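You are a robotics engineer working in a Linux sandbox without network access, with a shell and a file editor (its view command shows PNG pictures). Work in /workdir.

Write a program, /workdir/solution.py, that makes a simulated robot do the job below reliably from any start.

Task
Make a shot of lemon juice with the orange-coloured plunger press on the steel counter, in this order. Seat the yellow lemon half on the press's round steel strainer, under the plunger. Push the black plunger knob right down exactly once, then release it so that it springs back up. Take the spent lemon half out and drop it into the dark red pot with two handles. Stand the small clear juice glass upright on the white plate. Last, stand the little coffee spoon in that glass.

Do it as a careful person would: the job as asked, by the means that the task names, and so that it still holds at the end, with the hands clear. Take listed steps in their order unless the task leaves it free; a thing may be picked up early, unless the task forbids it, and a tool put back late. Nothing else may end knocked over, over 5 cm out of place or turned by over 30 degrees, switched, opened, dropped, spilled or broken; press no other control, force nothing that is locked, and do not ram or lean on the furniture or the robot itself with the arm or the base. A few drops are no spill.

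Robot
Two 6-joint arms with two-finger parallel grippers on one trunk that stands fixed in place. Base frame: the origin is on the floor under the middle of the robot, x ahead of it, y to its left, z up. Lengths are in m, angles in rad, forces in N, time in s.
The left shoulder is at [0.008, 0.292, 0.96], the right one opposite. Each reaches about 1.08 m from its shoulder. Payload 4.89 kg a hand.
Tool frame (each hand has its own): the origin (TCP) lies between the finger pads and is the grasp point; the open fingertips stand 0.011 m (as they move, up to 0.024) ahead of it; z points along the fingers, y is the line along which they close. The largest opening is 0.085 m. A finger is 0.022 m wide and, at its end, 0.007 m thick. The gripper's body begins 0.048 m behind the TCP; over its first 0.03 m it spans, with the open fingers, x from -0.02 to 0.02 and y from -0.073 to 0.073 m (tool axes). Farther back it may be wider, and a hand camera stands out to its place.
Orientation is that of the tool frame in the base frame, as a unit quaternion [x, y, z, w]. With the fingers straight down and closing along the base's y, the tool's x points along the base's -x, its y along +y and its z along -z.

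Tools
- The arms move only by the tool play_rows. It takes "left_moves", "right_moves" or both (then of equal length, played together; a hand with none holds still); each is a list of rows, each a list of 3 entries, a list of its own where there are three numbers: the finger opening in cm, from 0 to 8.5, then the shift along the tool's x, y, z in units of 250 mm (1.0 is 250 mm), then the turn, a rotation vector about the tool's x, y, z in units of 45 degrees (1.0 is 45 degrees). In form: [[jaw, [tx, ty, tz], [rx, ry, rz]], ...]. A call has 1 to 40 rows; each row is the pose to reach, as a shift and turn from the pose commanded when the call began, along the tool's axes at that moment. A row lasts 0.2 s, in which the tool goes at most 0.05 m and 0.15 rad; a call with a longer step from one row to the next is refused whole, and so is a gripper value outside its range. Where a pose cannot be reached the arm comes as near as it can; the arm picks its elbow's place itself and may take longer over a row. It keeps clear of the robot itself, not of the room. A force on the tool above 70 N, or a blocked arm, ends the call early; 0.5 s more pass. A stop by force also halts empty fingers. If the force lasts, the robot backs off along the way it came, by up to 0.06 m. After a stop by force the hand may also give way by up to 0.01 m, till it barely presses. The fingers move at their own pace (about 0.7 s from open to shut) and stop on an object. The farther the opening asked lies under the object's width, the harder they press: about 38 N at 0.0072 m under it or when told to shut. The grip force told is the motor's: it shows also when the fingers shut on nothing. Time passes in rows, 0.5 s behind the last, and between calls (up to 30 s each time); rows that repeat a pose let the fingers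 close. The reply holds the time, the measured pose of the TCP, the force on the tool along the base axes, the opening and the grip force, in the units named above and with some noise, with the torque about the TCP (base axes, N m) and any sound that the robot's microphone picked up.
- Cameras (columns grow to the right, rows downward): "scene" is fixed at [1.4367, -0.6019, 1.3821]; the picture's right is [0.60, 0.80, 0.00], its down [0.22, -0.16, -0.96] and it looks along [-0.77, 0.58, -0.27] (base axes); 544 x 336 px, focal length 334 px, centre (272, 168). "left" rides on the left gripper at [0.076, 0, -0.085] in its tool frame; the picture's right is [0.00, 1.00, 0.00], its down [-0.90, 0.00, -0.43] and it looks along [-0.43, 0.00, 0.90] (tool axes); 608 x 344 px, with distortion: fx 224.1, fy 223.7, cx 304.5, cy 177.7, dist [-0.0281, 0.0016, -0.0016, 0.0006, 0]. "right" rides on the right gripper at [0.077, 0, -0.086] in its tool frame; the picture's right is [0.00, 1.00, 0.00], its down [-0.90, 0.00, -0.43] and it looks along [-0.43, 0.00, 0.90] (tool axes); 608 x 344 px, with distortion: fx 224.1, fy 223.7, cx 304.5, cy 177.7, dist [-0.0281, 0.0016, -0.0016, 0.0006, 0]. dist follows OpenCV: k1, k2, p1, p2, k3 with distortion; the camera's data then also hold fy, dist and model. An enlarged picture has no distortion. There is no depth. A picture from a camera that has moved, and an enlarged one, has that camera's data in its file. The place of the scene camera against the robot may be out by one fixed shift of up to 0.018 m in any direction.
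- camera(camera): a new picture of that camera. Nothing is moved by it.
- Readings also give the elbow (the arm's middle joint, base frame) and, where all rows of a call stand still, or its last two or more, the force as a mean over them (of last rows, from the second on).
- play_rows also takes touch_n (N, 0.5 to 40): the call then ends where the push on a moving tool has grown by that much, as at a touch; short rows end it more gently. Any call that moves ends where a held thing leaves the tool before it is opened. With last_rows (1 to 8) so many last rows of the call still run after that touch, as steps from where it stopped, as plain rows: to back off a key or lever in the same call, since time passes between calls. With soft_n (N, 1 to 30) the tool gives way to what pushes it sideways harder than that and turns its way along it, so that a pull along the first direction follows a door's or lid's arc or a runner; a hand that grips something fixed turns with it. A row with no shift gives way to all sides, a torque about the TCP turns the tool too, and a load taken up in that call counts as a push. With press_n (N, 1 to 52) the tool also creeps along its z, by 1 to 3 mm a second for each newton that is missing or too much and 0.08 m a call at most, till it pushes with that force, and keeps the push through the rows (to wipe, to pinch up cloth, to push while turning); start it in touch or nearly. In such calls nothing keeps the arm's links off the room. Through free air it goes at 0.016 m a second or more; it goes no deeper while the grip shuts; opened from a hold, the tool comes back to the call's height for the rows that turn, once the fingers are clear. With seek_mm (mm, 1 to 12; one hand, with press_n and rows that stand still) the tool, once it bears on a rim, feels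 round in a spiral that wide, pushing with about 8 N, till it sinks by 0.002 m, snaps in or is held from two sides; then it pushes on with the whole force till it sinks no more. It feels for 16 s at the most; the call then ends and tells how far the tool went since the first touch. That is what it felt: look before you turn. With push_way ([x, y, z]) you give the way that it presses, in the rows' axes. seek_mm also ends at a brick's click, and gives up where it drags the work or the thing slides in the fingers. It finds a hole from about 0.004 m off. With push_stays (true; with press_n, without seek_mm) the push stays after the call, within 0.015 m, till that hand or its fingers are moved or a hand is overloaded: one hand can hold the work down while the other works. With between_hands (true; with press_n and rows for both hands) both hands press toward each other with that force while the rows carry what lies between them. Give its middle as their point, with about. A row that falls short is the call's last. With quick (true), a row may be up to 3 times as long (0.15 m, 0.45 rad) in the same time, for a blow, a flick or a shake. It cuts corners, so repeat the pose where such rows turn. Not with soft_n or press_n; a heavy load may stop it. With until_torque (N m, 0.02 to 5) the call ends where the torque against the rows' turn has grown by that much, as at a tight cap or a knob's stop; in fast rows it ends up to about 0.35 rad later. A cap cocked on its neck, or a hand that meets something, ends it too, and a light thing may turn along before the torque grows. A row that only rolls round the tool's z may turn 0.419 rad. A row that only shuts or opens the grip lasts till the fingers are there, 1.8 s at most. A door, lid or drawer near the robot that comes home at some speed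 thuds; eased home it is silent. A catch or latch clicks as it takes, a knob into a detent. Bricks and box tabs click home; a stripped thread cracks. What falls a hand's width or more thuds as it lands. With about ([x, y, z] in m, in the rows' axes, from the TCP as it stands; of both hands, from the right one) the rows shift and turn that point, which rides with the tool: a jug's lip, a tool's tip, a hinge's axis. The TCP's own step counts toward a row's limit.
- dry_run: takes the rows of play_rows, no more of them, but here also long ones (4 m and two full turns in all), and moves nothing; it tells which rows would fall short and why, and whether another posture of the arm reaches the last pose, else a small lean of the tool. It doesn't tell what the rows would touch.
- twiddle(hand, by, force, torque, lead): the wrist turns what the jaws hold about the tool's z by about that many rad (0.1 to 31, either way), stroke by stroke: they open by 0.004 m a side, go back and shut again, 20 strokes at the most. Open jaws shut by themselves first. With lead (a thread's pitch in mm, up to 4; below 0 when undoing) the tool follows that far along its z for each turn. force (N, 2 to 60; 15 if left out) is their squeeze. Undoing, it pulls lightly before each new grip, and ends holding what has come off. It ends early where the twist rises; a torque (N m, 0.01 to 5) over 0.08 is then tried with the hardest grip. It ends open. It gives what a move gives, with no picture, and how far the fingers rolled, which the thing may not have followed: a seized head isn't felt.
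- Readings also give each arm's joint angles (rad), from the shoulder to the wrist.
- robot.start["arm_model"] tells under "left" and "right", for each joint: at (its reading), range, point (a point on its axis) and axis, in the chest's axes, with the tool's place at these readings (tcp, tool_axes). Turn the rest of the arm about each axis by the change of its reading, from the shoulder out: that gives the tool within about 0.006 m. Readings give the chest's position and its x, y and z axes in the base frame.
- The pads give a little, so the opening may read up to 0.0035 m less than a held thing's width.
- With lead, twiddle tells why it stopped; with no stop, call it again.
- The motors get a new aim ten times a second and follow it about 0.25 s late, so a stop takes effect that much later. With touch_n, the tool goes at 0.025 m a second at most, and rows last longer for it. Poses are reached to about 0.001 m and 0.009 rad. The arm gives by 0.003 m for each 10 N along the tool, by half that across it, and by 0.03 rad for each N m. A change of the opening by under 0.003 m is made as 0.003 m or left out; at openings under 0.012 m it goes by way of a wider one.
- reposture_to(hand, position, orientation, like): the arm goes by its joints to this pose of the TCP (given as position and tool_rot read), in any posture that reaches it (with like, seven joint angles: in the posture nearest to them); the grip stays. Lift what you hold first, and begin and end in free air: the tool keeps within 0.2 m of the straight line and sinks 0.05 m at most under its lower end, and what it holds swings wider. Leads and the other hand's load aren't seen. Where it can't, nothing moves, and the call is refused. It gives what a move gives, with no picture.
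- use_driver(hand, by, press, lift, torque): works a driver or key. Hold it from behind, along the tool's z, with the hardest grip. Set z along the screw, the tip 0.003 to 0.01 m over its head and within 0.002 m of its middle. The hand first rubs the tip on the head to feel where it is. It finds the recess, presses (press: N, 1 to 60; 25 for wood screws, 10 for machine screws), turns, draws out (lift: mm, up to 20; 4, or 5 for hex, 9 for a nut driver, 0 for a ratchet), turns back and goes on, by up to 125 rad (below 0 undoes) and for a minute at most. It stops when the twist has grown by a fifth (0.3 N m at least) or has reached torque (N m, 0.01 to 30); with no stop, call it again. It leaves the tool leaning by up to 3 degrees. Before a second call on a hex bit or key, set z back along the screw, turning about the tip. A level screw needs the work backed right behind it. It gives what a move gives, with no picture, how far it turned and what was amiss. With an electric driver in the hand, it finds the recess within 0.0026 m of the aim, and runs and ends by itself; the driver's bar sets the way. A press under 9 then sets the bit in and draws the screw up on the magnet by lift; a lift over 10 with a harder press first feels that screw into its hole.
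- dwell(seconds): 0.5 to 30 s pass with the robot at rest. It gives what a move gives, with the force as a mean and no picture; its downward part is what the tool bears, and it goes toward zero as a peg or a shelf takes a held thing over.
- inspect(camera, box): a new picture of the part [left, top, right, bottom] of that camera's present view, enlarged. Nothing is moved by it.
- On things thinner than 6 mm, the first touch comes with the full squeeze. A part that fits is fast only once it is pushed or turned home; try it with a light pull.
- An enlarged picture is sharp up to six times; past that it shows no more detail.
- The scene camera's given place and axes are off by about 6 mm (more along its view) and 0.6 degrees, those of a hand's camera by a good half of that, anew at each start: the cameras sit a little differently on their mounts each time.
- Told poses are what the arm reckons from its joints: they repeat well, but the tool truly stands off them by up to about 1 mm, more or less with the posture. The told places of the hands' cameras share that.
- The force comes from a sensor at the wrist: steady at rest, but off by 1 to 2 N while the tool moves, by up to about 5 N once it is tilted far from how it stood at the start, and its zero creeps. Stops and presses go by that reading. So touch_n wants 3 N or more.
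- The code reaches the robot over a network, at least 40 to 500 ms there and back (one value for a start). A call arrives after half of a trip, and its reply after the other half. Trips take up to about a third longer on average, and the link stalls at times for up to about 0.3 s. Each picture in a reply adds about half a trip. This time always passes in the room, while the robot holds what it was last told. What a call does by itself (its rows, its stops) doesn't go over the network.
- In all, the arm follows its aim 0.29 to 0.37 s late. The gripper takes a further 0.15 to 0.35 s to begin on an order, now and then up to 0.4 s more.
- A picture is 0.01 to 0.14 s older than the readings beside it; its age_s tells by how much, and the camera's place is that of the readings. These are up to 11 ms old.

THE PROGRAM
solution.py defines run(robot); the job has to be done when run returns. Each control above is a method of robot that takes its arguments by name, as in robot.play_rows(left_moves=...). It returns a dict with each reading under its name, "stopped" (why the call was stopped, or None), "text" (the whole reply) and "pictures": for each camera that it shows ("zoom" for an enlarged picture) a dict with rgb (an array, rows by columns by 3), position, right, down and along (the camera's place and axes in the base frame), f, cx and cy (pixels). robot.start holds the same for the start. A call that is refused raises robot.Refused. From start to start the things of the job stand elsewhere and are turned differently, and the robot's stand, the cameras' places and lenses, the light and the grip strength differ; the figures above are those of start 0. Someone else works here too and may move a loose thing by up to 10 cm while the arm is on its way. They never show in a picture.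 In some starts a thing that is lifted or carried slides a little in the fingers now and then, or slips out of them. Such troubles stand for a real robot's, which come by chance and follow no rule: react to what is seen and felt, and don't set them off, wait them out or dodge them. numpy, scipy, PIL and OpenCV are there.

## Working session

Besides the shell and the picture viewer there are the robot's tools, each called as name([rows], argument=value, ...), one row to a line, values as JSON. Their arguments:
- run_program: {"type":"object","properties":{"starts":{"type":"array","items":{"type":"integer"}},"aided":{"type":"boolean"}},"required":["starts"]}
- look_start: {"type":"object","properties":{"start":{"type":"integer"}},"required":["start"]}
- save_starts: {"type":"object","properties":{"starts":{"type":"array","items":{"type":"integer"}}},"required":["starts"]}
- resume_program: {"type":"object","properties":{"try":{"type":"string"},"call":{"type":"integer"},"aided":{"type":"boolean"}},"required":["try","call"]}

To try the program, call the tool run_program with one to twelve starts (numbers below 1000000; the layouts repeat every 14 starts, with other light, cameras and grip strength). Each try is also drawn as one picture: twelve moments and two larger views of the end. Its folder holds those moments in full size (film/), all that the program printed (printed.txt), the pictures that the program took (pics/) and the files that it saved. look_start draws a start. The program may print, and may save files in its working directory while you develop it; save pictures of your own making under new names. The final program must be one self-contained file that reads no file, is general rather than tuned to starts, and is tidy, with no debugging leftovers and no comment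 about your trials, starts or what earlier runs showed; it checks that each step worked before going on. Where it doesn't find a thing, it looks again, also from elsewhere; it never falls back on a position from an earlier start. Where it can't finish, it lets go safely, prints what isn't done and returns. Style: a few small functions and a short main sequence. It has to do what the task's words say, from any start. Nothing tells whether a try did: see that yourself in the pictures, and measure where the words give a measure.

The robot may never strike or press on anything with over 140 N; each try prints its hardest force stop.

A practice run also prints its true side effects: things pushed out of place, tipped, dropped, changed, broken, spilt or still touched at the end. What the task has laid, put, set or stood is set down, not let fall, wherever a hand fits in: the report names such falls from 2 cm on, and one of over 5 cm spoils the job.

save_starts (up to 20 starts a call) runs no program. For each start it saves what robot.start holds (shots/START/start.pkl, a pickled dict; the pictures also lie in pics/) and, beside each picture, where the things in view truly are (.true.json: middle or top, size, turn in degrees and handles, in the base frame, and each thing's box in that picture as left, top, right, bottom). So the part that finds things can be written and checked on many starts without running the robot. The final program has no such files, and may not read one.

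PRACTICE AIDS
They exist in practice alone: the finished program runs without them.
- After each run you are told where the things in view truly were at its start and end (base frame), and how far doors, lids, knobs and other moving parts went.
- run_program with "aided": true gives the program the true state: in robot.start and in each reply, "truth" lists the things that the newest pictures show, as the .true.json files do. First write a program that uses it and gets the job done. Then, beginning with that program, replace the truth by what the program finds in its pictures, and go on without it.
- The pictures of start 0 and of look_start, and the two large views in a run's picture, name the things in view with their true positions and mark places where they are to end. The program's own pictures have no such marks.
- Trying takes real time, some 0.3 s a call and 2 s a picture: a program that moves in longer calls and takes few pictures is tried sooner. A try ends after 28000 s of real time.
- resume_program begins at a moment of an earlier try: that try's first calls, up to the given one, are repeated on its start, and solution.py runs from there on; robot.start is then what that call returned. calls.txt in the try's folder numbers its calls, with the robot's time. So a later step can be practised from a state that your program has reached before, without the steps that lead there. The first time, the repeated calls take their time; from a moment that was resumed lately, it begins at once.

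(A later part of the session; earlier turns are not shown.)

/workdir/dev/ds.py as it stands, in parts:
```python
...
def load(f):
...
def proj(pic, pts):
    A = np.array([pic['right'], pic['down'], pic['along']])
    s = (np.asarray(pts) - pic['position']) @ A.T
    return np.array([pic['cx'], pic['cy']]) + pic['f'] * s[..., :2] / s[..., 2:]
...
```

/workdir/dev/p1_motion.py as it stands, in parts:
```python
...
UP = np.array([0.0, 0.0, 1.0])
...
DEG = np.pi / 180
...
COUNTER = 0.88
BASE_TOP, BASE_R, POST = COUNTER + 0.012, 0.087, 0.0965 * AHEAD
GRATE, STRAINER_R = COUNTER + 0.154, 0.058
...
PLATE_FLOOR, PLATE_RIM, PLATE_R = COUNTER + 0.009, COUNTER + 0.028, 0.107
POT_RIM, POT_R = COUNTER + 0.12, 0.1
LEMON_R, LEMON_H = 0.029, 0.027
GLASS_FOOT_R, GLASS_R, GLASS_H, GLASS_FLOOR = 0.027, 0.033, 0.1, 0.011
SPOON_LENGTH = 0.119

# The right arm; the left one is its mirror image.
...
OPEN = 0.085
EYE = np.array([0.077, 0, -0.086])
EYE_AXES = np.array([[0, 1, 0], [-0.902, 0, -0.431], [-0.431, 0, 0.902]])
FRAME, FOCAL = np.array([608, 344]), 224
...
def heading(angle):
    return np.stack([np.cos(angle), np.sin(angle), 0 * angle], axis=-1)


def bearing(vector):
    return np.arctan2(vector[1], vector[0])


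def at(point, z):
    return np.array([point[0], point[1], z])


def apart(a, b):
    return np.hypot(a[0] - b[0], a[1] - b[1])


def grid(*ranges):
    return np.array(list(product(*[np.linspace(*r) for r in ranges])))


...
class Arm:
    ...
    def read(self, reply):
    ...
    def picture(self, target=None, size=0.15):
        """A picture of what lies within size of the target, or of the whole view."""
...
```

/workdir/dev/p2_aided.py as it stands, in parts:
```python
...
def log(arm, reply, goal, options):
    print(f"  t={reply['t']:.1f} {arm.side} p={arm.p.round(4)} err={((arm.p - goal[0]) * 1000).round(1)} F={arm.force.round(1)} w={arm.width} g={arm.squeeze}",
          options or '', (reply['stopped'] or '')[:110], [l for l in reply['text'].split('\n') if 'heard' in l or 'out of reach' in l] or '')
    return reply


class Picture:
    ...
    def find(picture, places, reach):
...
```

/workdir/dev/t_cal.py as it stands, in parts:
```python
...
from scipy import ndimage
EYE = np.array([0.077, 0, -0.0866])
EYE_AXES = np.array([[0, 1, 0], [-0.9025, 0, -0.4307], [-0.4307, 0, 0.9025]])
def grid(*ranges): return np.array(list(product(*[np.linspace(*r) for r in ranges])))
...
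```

View /tmp/a.png

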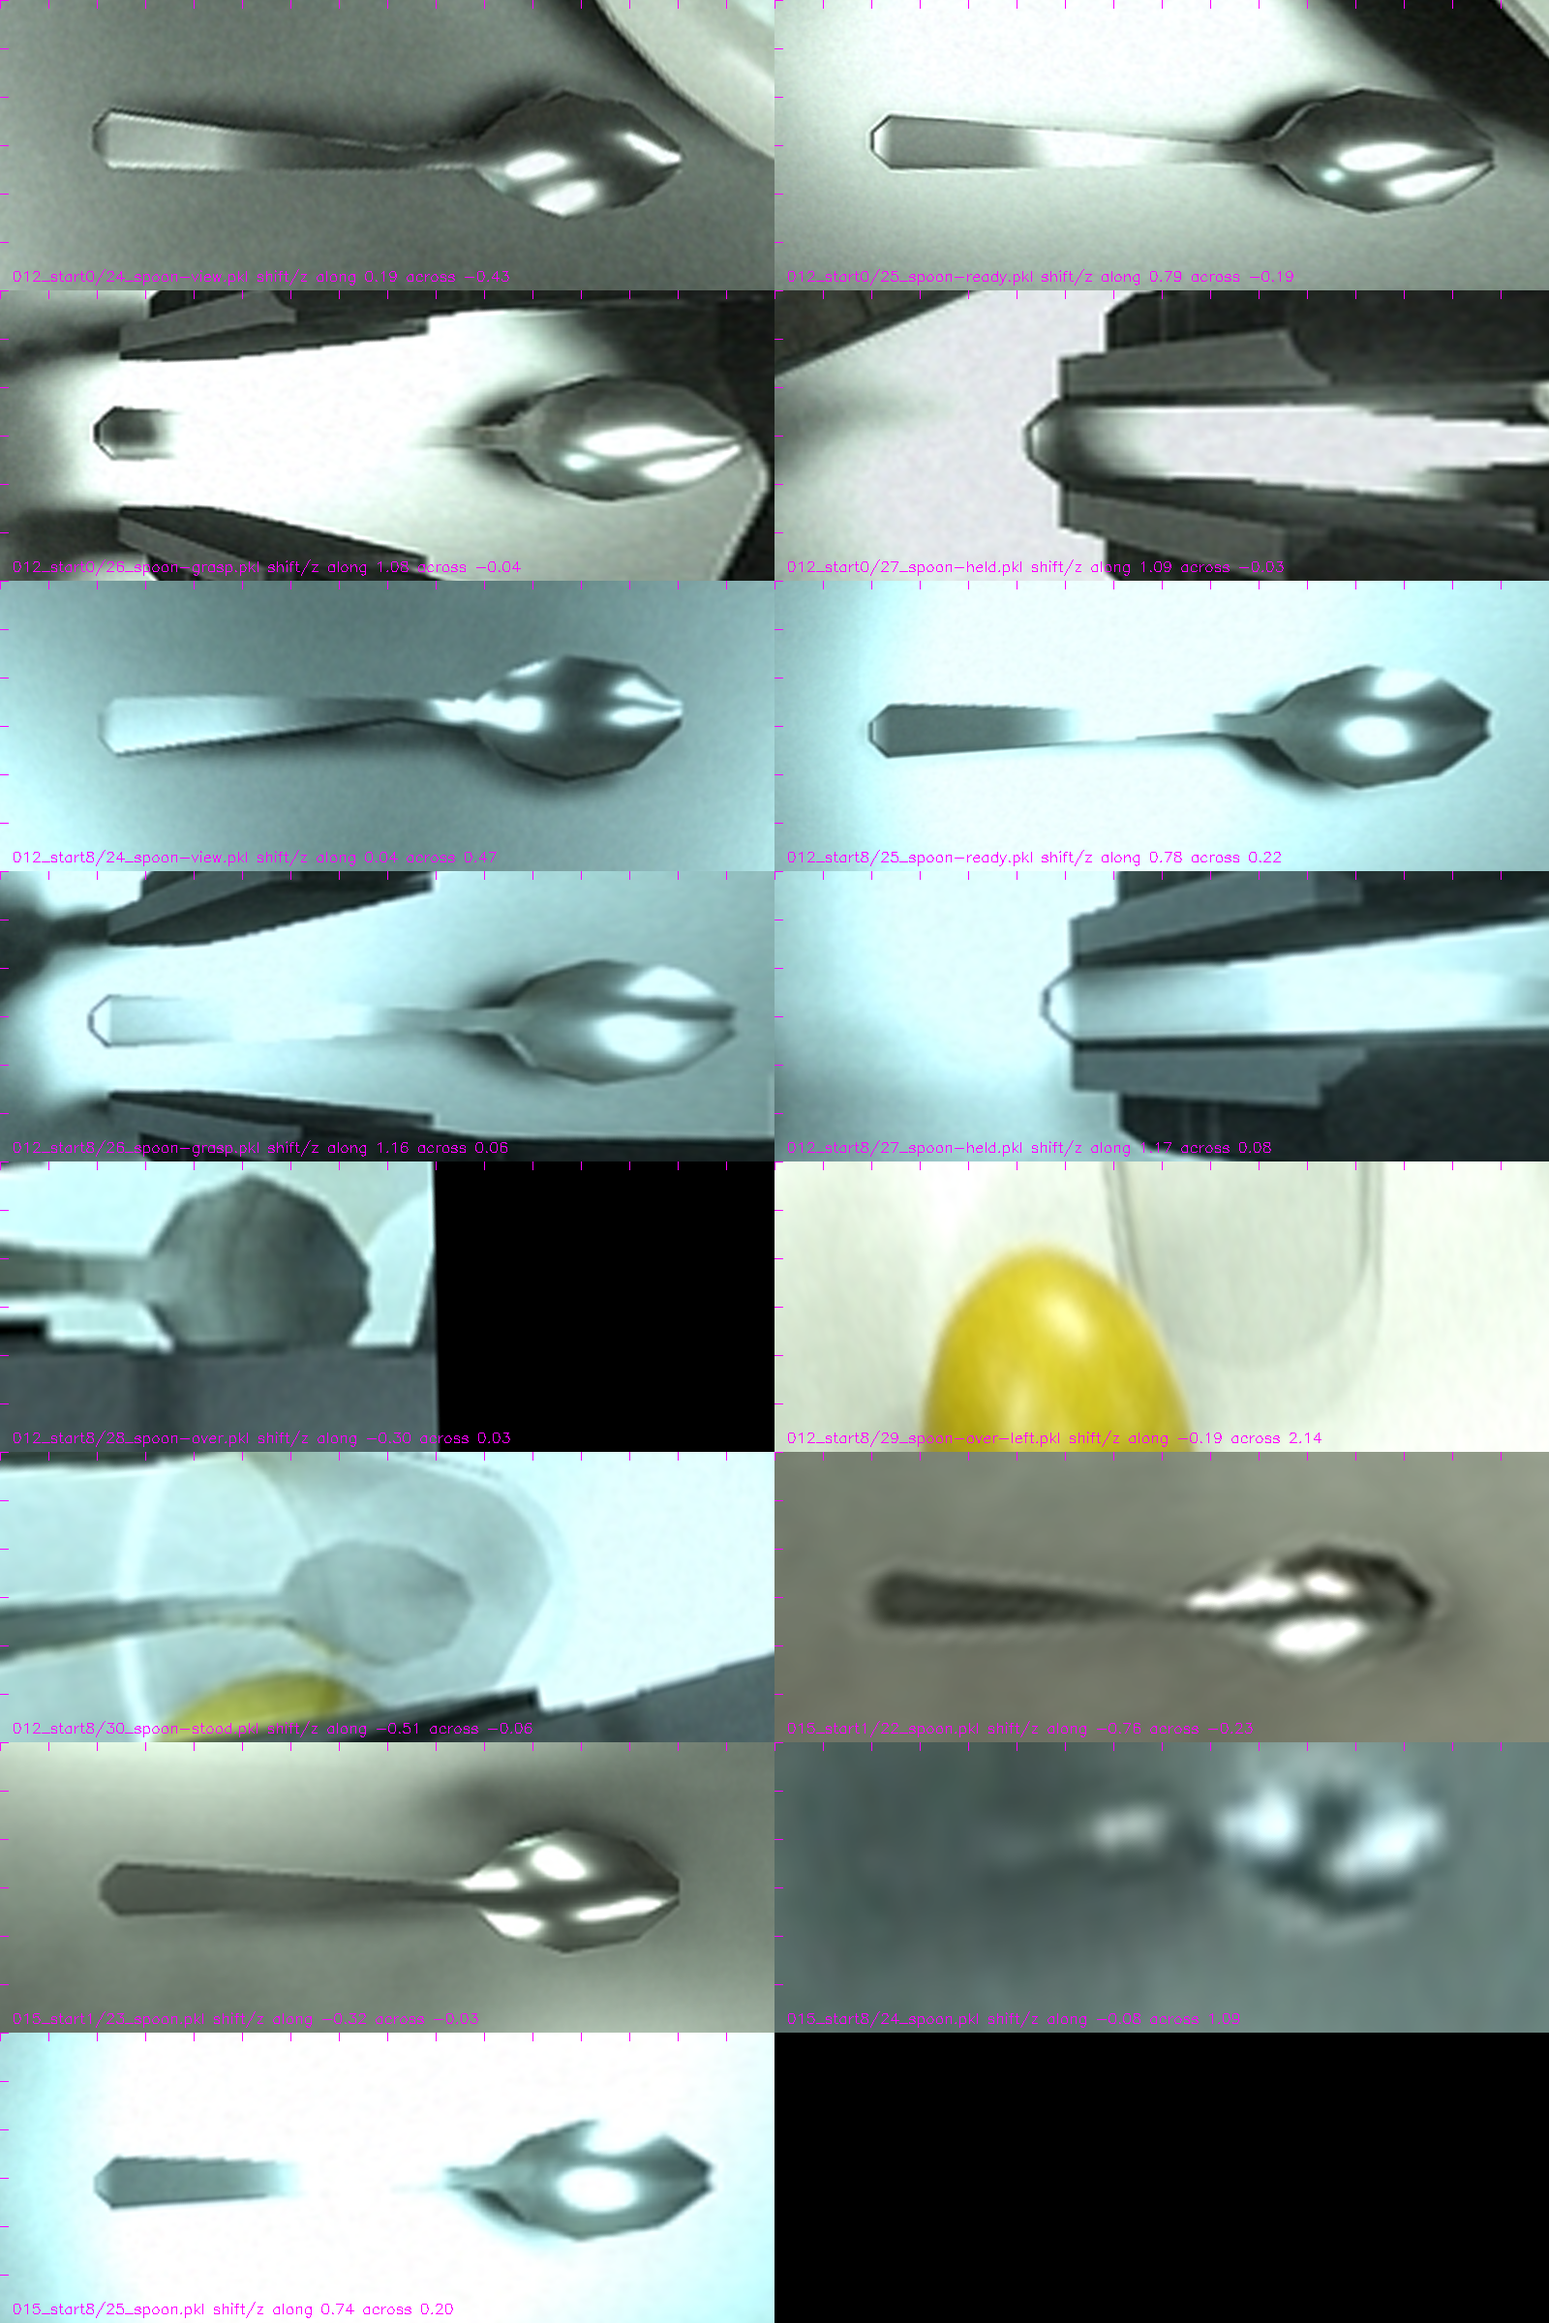

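```bash
cd /workdir && python -c "import scipy,cv2,numpy;print(scipy.__version__,cv2.__version__,numpy.__version__)" && cat > dev/p2_see.py <<'EOF'


# ---------------------------------------------------------------- pictures

AROUND = heading(np.arange(48) * np.pi / 24)


class Picture:
    """A white-balanced picture from a hand's camera, whose mount in the tool frame is given."""

    def __init__(self, data, eye, eye_axes):
        self.R = np.column_stack([data['right'], data['down'], data['along']]) @ EYE_AXES
        self.p = data['position'] - self.R @ EYE
        self.eye, self.axes = self.p + self.R @ eye, eye_axes @ self.R.T
        self.f, self.centre = data['f'], complex(data['cx'] - 0.5, data['cy'] - 0.5)
        rgb = data['rgb'].astype(np.float32)
        low, high = rgb.min(axis=2), rgb.max(axis=2)
        grey = np.median(rgb[(low > 0.55 * high) & (high < 235)], axis=0)
        self.light = np.log(rgb.mean(axis=2) + 10)
        self.rgb = cv2.GaussianBlur(rgb * grey.mean() / grey, (0, 0), 0.8)
        self.hue, self.saturation, _ = cv2.split(cv2.cvtColor(self.rgb, cv2.COLOR_RGB2HSV))

    def pixels(self, points):
        """Where points appear, as column + i row."""
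        right, down, depth = np.moveaxis((points - self.eye) @ self.axes.T, -1, 0)
        return self.centre + self.f * (right + 1j * down) / np.maximum(depth, 0.01)

    def pixel_size(self, point):
        return np.linalg.norm(point - self.eye) / self.f

    def sample(self, image, points):
        pixels = self.pixels(points)
        return ndimage.map_coordinates(image, [pixels.imag, pixels.real], order=1, cval=np.nan)

    def tint(self, hue, spread):
        off = (self.hue - hue + 180) % 360 - 180
        return np.exp(-(off / spread) ** 4) * ramp(self.saturation, 0.22, 0.5)

    def outline(self, profile, places, margin):
        """Points just inside and just outside the outline of a round thing (radii and heights) at each place."""
        r, z = np.array(profile).T
        away = (places - self.eye)[:, None]
        ring = np.argmax(((away * AROUND).sum(axis=2, keepdims=True) + r) / (-away[..., 2:] - z), axis=2)
        return [places[:, None] + (r[ring, None] + out) * AROUND + z[ring, None] * UP for out in (-margin, margin)]

    def along_lines(self, edges, lines):
        """How well the edges follow each piece of the given lines, from -1 to 1."""
        turn = np.diff(self.pixels(lines), axis=-1) ** 2
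        return np.nan_to_num(-np.real(self.sample(edges, (lines[..., 1:, :] + lines[..., :-1, :]) / 2) * np.abs(turn) / turn))


def ramp(values, low, high):
    return np.nan_to_num(np.clip((values - low) / (high - low), 0, 1))


def edge_map(image, blur, contrast):
    """Twice the direction of the slope at each pixel, as a complex number that nears size 1 at a clear edge."""
    slope = blur * (ndimage.gaussian_filter(image, blur, order=(0, 1)) + 1j * ndimage.gaussian_filter(image, blur, order=(1, 0)))
    faint = contrast + 2 * np.nanpercentile(np.abs(slope), 30)
    return ndimage.gaussian_filter(slope ** 2, blur) / (ndimage.gaussian_filter(np.abs(slope) ** 2, blur) + faint ** 2)


def camera_shift(picture):
    """How far the camera sits from its told place in the tool frame, judged by the edges of the open fingers."""
    pad = np.array([[(11, 50, 8), (11, 50, -25)], [(11, 44, 8), (11, 44, -25)], [(8, 43, 10.5), (-6, 43, 10.5)],
                    [(-11, 43, 5), (-11, 43, -25)], [(11, 45, 10.5), (11, 49, 10.5)], [(11, 45, -27), (11, 49, -27)]]) / 1000
    lines = np.linspace(*np.vstack([pad, pad * [1, -1, 1]]).swapaxes(0, 1), 6, axis=1)
    shift = np.zeros(3)
    for step, count in ((0.0015, 9), (0.0005, 6), (0.00015, 4)):
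        edges = edge_map(picture.light, max(0.8, 0.6 * step / picture.pixel_size(picture.p)), 0.1)
        shifts = shift + grid(*[(-step * count, step * count, 2 * count + 1)] * 3)
        seen = picture.p + (lines - shifts[:, None, None]) @ picture.R.T
        shift = shifts[np.argmax(np.maximum(picture.along_lines(edges, seen), 0).mean(axis=(1, 2)))]
    return shift


# ---------------------------------------------------------------- finding things
# A finder searches round a spot and gives a score, over 1 for a good match, and the place of the thing's foot.

def ground(points, places):
    """The points, brought down on the counter, the plate or the press's base."""
    z = np.full(points.shape[:-1], COUNTER)
    for name, radii, heights in (('plate', (0.07, PLATE_R), (PLATE_FLOOR, PLATE_RIM)), ('press', (0, BASE_R), (BASE_TOP, BASE_TOP))):
        if name in places:
            z = np.maximum(z, np.interp(np.linalg.norm((points - places[name])[..., :2], axis=-1), radii, heights, right=0))
    return np.concatenate([points[..., :2], z[..., None]], axis=-1)


def scan(rate, spot, reach, first_step, places=None):
    """The best rated place within reach of a spot, at its height or else on the ground, in ever finer steps."""
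    for step in (first_step, 0.002, 0.0007):
        span = (-reach, reach, int(2 * reach / step) + 1)
        spots = spot + grid(span, span, (0, 0, 1))
        spots = spots if places is None else ground(spots, places)
        scores = rate(spots, step)
        spot, reach = spots[np.argmax(scores)], 2 * step
    return scores.max(), spot


def round_thing(picture, image, profile, compare, least_margin=0.002):
    """Rates places by comparing the image just inside and outside a round thing's outline."""
    def rate(spots, step):
        margin = max(least_margin, step, 2.5 * picture.pixel_size(spots.mean(axis=0)))
        return compare(*[picture.sample(image, points) for points in picture.outline(profile, spots, margin)]).mean(axis=1)
    return rate


def stands_out(inside, outside):
    return ramp(inside - outside, 0, 1)


def find_press(picture, spot, reach, places):
    orange = picture.tint(27, 12)
    score, base = scan(round_thing(picture, orange, [(0.087, -0.01), (0.087, -0.004), (0.083, 0)], stands_out), at(spot, BASE_TOP), reach, 0.006)
    post = np.nan_to_num(picture.sample(picture.tint(24, 14), np.linspace(base + POST, base + POST + 0.09 * UP)))
    return score * (0.5 + 0.5 * post.mean()) / 0.36, base


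def find_plate(picture, spot, reach, places):
    def brighter(inside, outside):
        return ramp(inside - outside, 0, 0.35) * ramp(inside, 4.5, 5.0)

    white = picture.light - 2 * np.maximum(picture.saturation - 0.2, 0)
    score, place = scan(round_thing(picture, white, [(PLATE_R, PLATE_RIM - COUNTER)], brighter, 0.005), at(spot, COUNTER), reach, 0.006)
    return score / 0.5, place


def find_pot(picture, spot, reach, places):
    def bluer(inside, outside):
        return ramp(inside - outside, 0, 0.12) * ramp(inside, 0, 0.05)

    red, _, blue = cv2.split(picture.rgb)
    rate = round_thing(picture, (blue - red) / (blue + red + 20), [(POT_R - 0.005, POT_RIM - COUNTER)], bluer, 0.007)
    score, place = scan(rate, at(spot, COUNTER), reach, 0.006)
    return score / 0.4, place


def find_lemon(picture, spot, reach, places):
    dome = [(LEMON_R * np.cos(a), LEMON_H * np.sin(a)) for a in np.linspace(0, 1.4, 8)]
    rate = round_thing(picture, picture.tint(52, 15), dome, stands_out)
    finds = [scan(rate, spot, reach, 0.005, places)]
    if apart(spot, places['press']) < reach + STRAINER_R:
        finds.append(scan(rate, at(places['press'], GRATE), 0.03, 0.005))
    score, place = max(finds, key=lambda find: find[0])
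    return score / 0.35, place


def find_glass(picture, spot, reach, places):
    """The clear glass shows only as thin lines along its sides and round its foot, with calm beside them."""
    edges = edge_map(picture.light, max(0.9, 0.0006 / picture.pixel_size(spot)), 0.002)
    heights = np.linspace(0.004, 0.09, 16)[:, None]

    def rate(spots, step):
        toward = (picture.eye - spots).T
        flank = np.arccos(np.minimum(1, (GLASS_FOOT_R + GLASS_TAPER * toward[2]) / np.hypot(*toward[:2])))
        flanks = heading(bearing(toward)[:, None] + flank[:, None] * [-1, 1])[:, :, None]
        front = heading(bearing(toward)[:, None] + flank[:, None] * np.linspace(-1, 1, 13))

        def sides(out):
            return picture.along_lines(edges, spots[:, None, None] + flanks * (GLASS_FOOT_R + GLASS_TAPER * heights + out) + heights * UP)

        def foot(out, up):
            return picture.along_lines(edges, spots[:, None] + front * (GLASS_FOOT_R + out) + up * UP).mean(axis=1)

        walls = ((sides(0) + sides(-0.0025)) / 2 - 0.8 * np.maximum(sides(0.004), 0)).mean(axis=2)
        return (walls.min(axis=1) + walls.mean(axis=1)) / 2 + 0.2 * (foot(-0.001, 0.001) + foot(-0.004, 0.005) - foot(0.005, 0))

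    score, place = scan(rate, spot, reach, 0.002, places)
    return score / 0.3, place


def find_spoon(picture, spot, reach, places):
    """Match the spoon's outline, at every turn, with a view from above; the place ends with its heading toward the bowl."""
    half, step = int((reach + 0.07) / 0.0012), 0.0012
    span = (-half * step, half * step, 2 * half + 1)
    floor = ground(spot + grid(span, span, (0, 0, 1)), places).reshape(span[2], span[2], 3).swapaxes(0, 1)
    edges = np.nan_to_num(edge_map(picture.sample(picture.light, floor), 0.8, 0.008))
    along = np.linspace(-1, 1, 41) * SPOON_LENGTH / 2
    width, height = [np.interp(along, SPOON_SHAPE[0], values) for values in SPOON_SHAPE[1:]]
    away = (spot - picture.eye) / (picture.eye[2] - spot[2])

    def kernel(turn, margin, weight):
        side = along * (1 + margin / 0.05) + 1j * (width + margin)
        loop = np.r_[side, side[::-1].conj()] * np.exp(1j * turn) + np.r_[height, height[::-1]] * complex(*away[:2])
        cells, image = np.round((loop[1:] + loop[:-1]) / 2 / step) + 75 + 75j, np.zeros((151, 151), complex)
        np.add.at(image, (cells.imag.astype(int).clip(0, 150), cells.real.astype(int).clip(0, 150)), weight(np.diff(loop)) / len(cells))
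        return image

    def correlate(image, weights):
        return cv2.filter2D(image.astype(np.float32), -1, weights.astype(np.float32), borderType=cv2.BORDER_CONSTANT)

    finds = []
    for turn in np.arange(0, 360, 3) * DEG:
        rim = kernel(turn, 0, lambda pieces: -(pieces / np.abs(pieces)) ** 2)
        scores = (correlate(edges.real, rim.real) + correlate(edges.imag, rim.imag)
                  - 0.6 * correlate(np.abs(edges), kernel(turn, 0.009, np.ones_like).real))[58:-58, 58:-58]
        row, column = np.unravel_index(scores.argmax(), scores.shape)
        finds.append((scores.max() / 0.2, np.r_[floor[row + 58, column + 58], turn]))
    return max(finds, key=lambda find: find[0])


FINDERS = dict(press=find_press, plate=find_plate, pot=find_pot, lemon=find_lemon, glass=find_glass, spoon=find_spoon)
EOF
python - <<'EOF'
s=open('dev/p1_motion.py').read()
s=s.replace("GLASS_FOOT_R, GLASS_R, GLASS_H, GLASS_FLOOR = 0.027, 0.033, 0.1, 0.011\nSPOON_LENGTH = 0.119\n",
"""GLASS_FOOT_R, GLASS_R, GLASS_TAPER, GLASS_FLOOR = 0.027, 0.033, 0.06, 0.011
SPOON_LENGTH = 0.119
SPOON_SHAPE = np.array([[-59.5, -55.5, 4, 19, 22, 28, 37, 50, 59.5],      # from the handle's end to the bowl's tip
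                        [2, 5.5, 2.2, 2.2, 5.5, 10.5, 12.7, 9.5, 1],      # half the width
                        [2, 2, 10, 6, 6.5, 7, 8, 9, 10]]) / 1000          # height as it lies
""")
s=s.replace("EYE = np.array([0.077, 0, -0.086])\nEYE_AXES = np.array([[0, 1, 0], [-0.902, 0, -0.431], [-0.431, 0, 0.902]])",
"EYE = np.array([0.077, 0, -0.0866])\nEYE_AXES = np.array([[0, 1, 0], [-0.9025, 0, -0.4307], [-0.4307, 0, 0.9025]])")
open('dev/p1_motion.py','w').write(s)
EOF
cat > dev/ev.py <<'EOF'
"""ev.py name glob... : run a finder on dumped pictures and compare with the truth."""
import sys, os, time; sys.path.insert(0,'dev')
from ds import *
exec(open('dev/p1_motion.py').read()+open('dev/p2_see.py').read())
_m={}
def mount(f,side):
    key=os.path.dirname(f),side
    if key not in _m:
        _m[key]=EYE,EYE_AXES
        for g in sorted(glob.glob(key[0]+'/*.pkl')):
            e=load(g)
            if e['side']==side and e['width']>.084 and (e['pic']['f']<260 or e['label']=='fingers'):
                _m[key]=EYE+camera_shift(Picture(e['pic'],EYE,EYE_AXES)),EYE_AXES; break
    return _m[key]
def picture_of(f):
    d=load(f)
    return d,Picture(d['pic'],*(d['mount'] if 'mount' in d else mount(f,d['side'])))
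if __name__=='__main__':
    name=sys.argv[1]; rng=np.random.default_rng(0)
    for f in sys.argv[2:]:
        d,pic=picture_of(f); P=d['P']; t=P[name]
        uv=pic.pixels(t[:3]); vis=0<uv.real<608 and 0<uv.imag<346
        if not vis: continue
        spot=at(t[:3]+rng.uniform(-.06,.06,3),COUNTER); t0=time.time()
        s,p=FINDERS[name](pic,spot,0.13,P)
        e=(p-t)[:3]*1000
        print(f[5:],d['side'][0],'rng %.2f'%np.linalg.norm(pic.eye-t[:3]),'score %.2f'%s,'err',e.round(1),*(['yaw %.0f'%(((p[3]-t[3])/DEG+180)%360-180)] if name=='spoon' else []),'%.1fs'%(time.time()-t0),'  <<<<' if np.linalg.norm(e)>12 else '')
EOF
python - <<'EOF'
import sys; sys.argv=['x']; sys.path.insert(0,'dev')
from ev import *
for f in sorted(glob.glob('runs/015_start*/0[1368]*.pkl')):
    d=load(f)
    if d['width']>.084 and d['pic']['f']<260:
        t0=time.time(); print(f,d['side'],(EYE_AXES@camera_shift(Picture(d['pic'],EYE,EYE_AXES))*1000).round(1),round(time.time()-t0,1))
EOF
python dev/ev.py press runs/015_start*/*{press,glass}.pkl; python dev/ev.py glass runs/015_start*/*{05_press,glass,juice,stood}.pkl
```

```text
1.16.1 4.12.0 2.3.5
runs/015_start0/01_press.pkl right [4.2 0.7 5.2] 0.4
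runs/015_start0/03_pot.pkl left [ 3.   1.  -8.6] 0.4
runs/015_start0/06_glass.pkl right [3.8 2.6 2.9] 0.4
runs/015_start0/08_glass.pkl left [ 3.   1.  -9.5] 0.4
runs/015_start1/01_press.pkl right [ 1.8  1.8 -1.5] 0.4
runs/015_start1/03_pot.pkl left [-0.1 -0.7 -0.9] 0.4
runs/015_start1/06_glass.pkl right [ 1.8  1.6 -1.1] 0.4
runs/015_start8/01_press.pkl right [-5.9 -3.9  4.8] 0.3
runs/015_start8/03_pot.pkl left [ 0.8 -0.7  1.9] 0.4
runs/015_start8/06_glass.pkl left [ 0.8 -0.9  1.4] 0.4
runs/015_start8/08_glass.pkl left [ 0.7 -0.9  1.4] 0.4
015_start0/01_press.pkl r rng 0.82 score 2.06 err [ 7.5 13.3  0. ] 0.1s   <<<<
015_start0/05_press.pkl r rng 0.29 score 1.39 err [ 3.8 -0.1  0. ] 0.1s 
015_start1/01_press.pkl r rng 0.77 score 2.13 err [4.8 8.  0. ] 0.1s 
015_start1/05_press.pkl r rng 0.30 score 2.18 err [0.4 1.  0. ] 0.1s 
015_start8/01_press.pkl r rng 0.92 score 2.08 err [16.  15.2  0. ] 0.1s   <<<<
015_start8/05_press.pkl l rng 0.30 score 2.04 err [ 2.  -1.4  0. ] 0.1s 
015_start0/06_glass.pkl r rng 0.29 score 2.03 err [ 3.5 -1.8  0. ] 0.1s 
015_start0/07_glass.pkl l rng 0.23 score 1.16 err [ 0.6 -2.3  0. ] 0.1s 
015_start0/08_glass.pkl l rng 0.23 score 0.87 err [ 2.4 -3.2  0. ] 0.1s 
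015_start1/06_glass.pkl r rng 0.30 score 2.26 err [ 1.9 -0.5  0. ] 0.1s 
015_start1/09_glass.pkl r rng 0.77 score 1.54 err [5.1 4.2 0. ] 0.1s 
015_start1/19_glass.pkl r rng 0.25 score 2.14 err [0.3 0.9 0. ] 0.1s 
015_start1/21_glass.pkl r rng 0.33 score 1.68 err [1.  3.8 0. ] 0.1s 
015_start8/06_glass.pkl l rng 0.30 score 2.21 err [ 2.5 -0.1  0. ] 0.1s 
015_start8/07_glass.pkl l rng 0.28 score 2.12 err [ 1.9 -3.4  0. ] 0.1s 
015_start8/08_glass.pkl l rng 0.23 score 1.81 err [ 1.8 -3.2  0. ] 0.1s 
015_start8/11_glass.pkl r rng 0.92 score 1.80 err [7.9 7.  0. ] 0.1s 
015_start8/21_glass.pkl l rng 0.24 score 2.07 err [ 1.6 -3.3  0. ] 0.1s 
015_start8/23_glass.pkl l rng 0.34 score 2.04 err [ 1.9 -3.   0. ] 0.1s 
015_start8/27_glass.pkl r rng 0.43 score 1.16 err [-0.8 -2.   0. ] 0.1s 
015_start0/05_press.pkl r rng 0.33 score 1.83 err [8.8 2.7 0. ] 0.5s 
015_start1/05_press.pkl r rng 0.30 score 2.70 err [-2.   0.5  0. ] 0.5s 
015_start8/05_press.pkl l rng 0.27 score 2.74 err [ 1.  -1.6  0. ] 0.8s 
015_start0/06_glass.pkl r rng 0.33 score 1.27 err [4.4 0.8 0. ] 1.1s 
015_start0/07_glass.pkl l rng 0.25 score 2.69 err [-1.3 -1.1  0. ] 0.6s 
015_start0/08_glass.pkl l rng 0.23 score 2.69 err [-0.6 -1.5  0. ] 0.5s 
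015_start1/06_glass.pkl r rng 0.30 score 2.40 err [-3.1  0.4  0. ] 0.5s 
015_start1/09_glass.pkl r rng 0.77 score 2.79 err [12.6 12.1  0. ] 0.6s   <<<<
015_start1/19_glass.pkl r rng 0.25 score 3.06 err [0.2 1.1 0. ] 0.6s 
015_start1/21_glass.pkl r rng 0.23 score 2.85 err [-0.7 -0.1  0. ] 0.5s 
015_start8/06_glass.pkl l rng 0.27 score 2.57 err [ 0.2 -1.   0. ] 0.5s 
015_start8/07_glass.pkl l rng 0.24 score 2.40 err [-0.3 -2.6  0. ] 0.8s 
015_start8/08_glass.pkl l rng 0.23 score 2.63 err [-0.1 -2.9  0. ] 0.9s 
015_start8/11_glass.pkl r rng 0.92 score 2.71 err [17.3 16.2  0. ] 1.0s   <<<<
015_start8/21_glass.pkl l rng 0.24 score 2.59 err [ 1.7 -3.1  0. ] 0.8s 
015_start8/23_glass.pkl l rng 0.22 score 2.90 err [-0.8 -2.4  0. ] 1.0s 
015_start1/12_juice.pkl r rng 0.77 score 3.24 err [3.7 2.8 0. ] 1.0s 
015_start8/14_juice.pkl r rng 0.92 score 3.00 err [5.8 5.5 0. ] 0.8s 
015_start1/26_stood.pkl r rng 0.22 score 2.93 err [4.  1.7 0. ] 0.7s 
015_start1/27_stood.pkl r rng 0.68 score 3.85 err [0.6 0.  0. ] 0.9s 
015_start1/28_stood.pkl l rng 0.86 score 3.41 err [-2.5  1.6  0. ] 0.9s 
015_start8/28_stood.pkl r rng 0.29 score 1.80 err [-0.9 -0.7  0. ] 0.7s 
015_start8/29_stood.pkl r rng 0.75 score 3.53 err [1.6 1.4 0. ] 0.8s 
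015_start8/30_stood.pkl l rng 0.84 score 3.52 err [-8.4  5.9  0. ] 0.6s 
```

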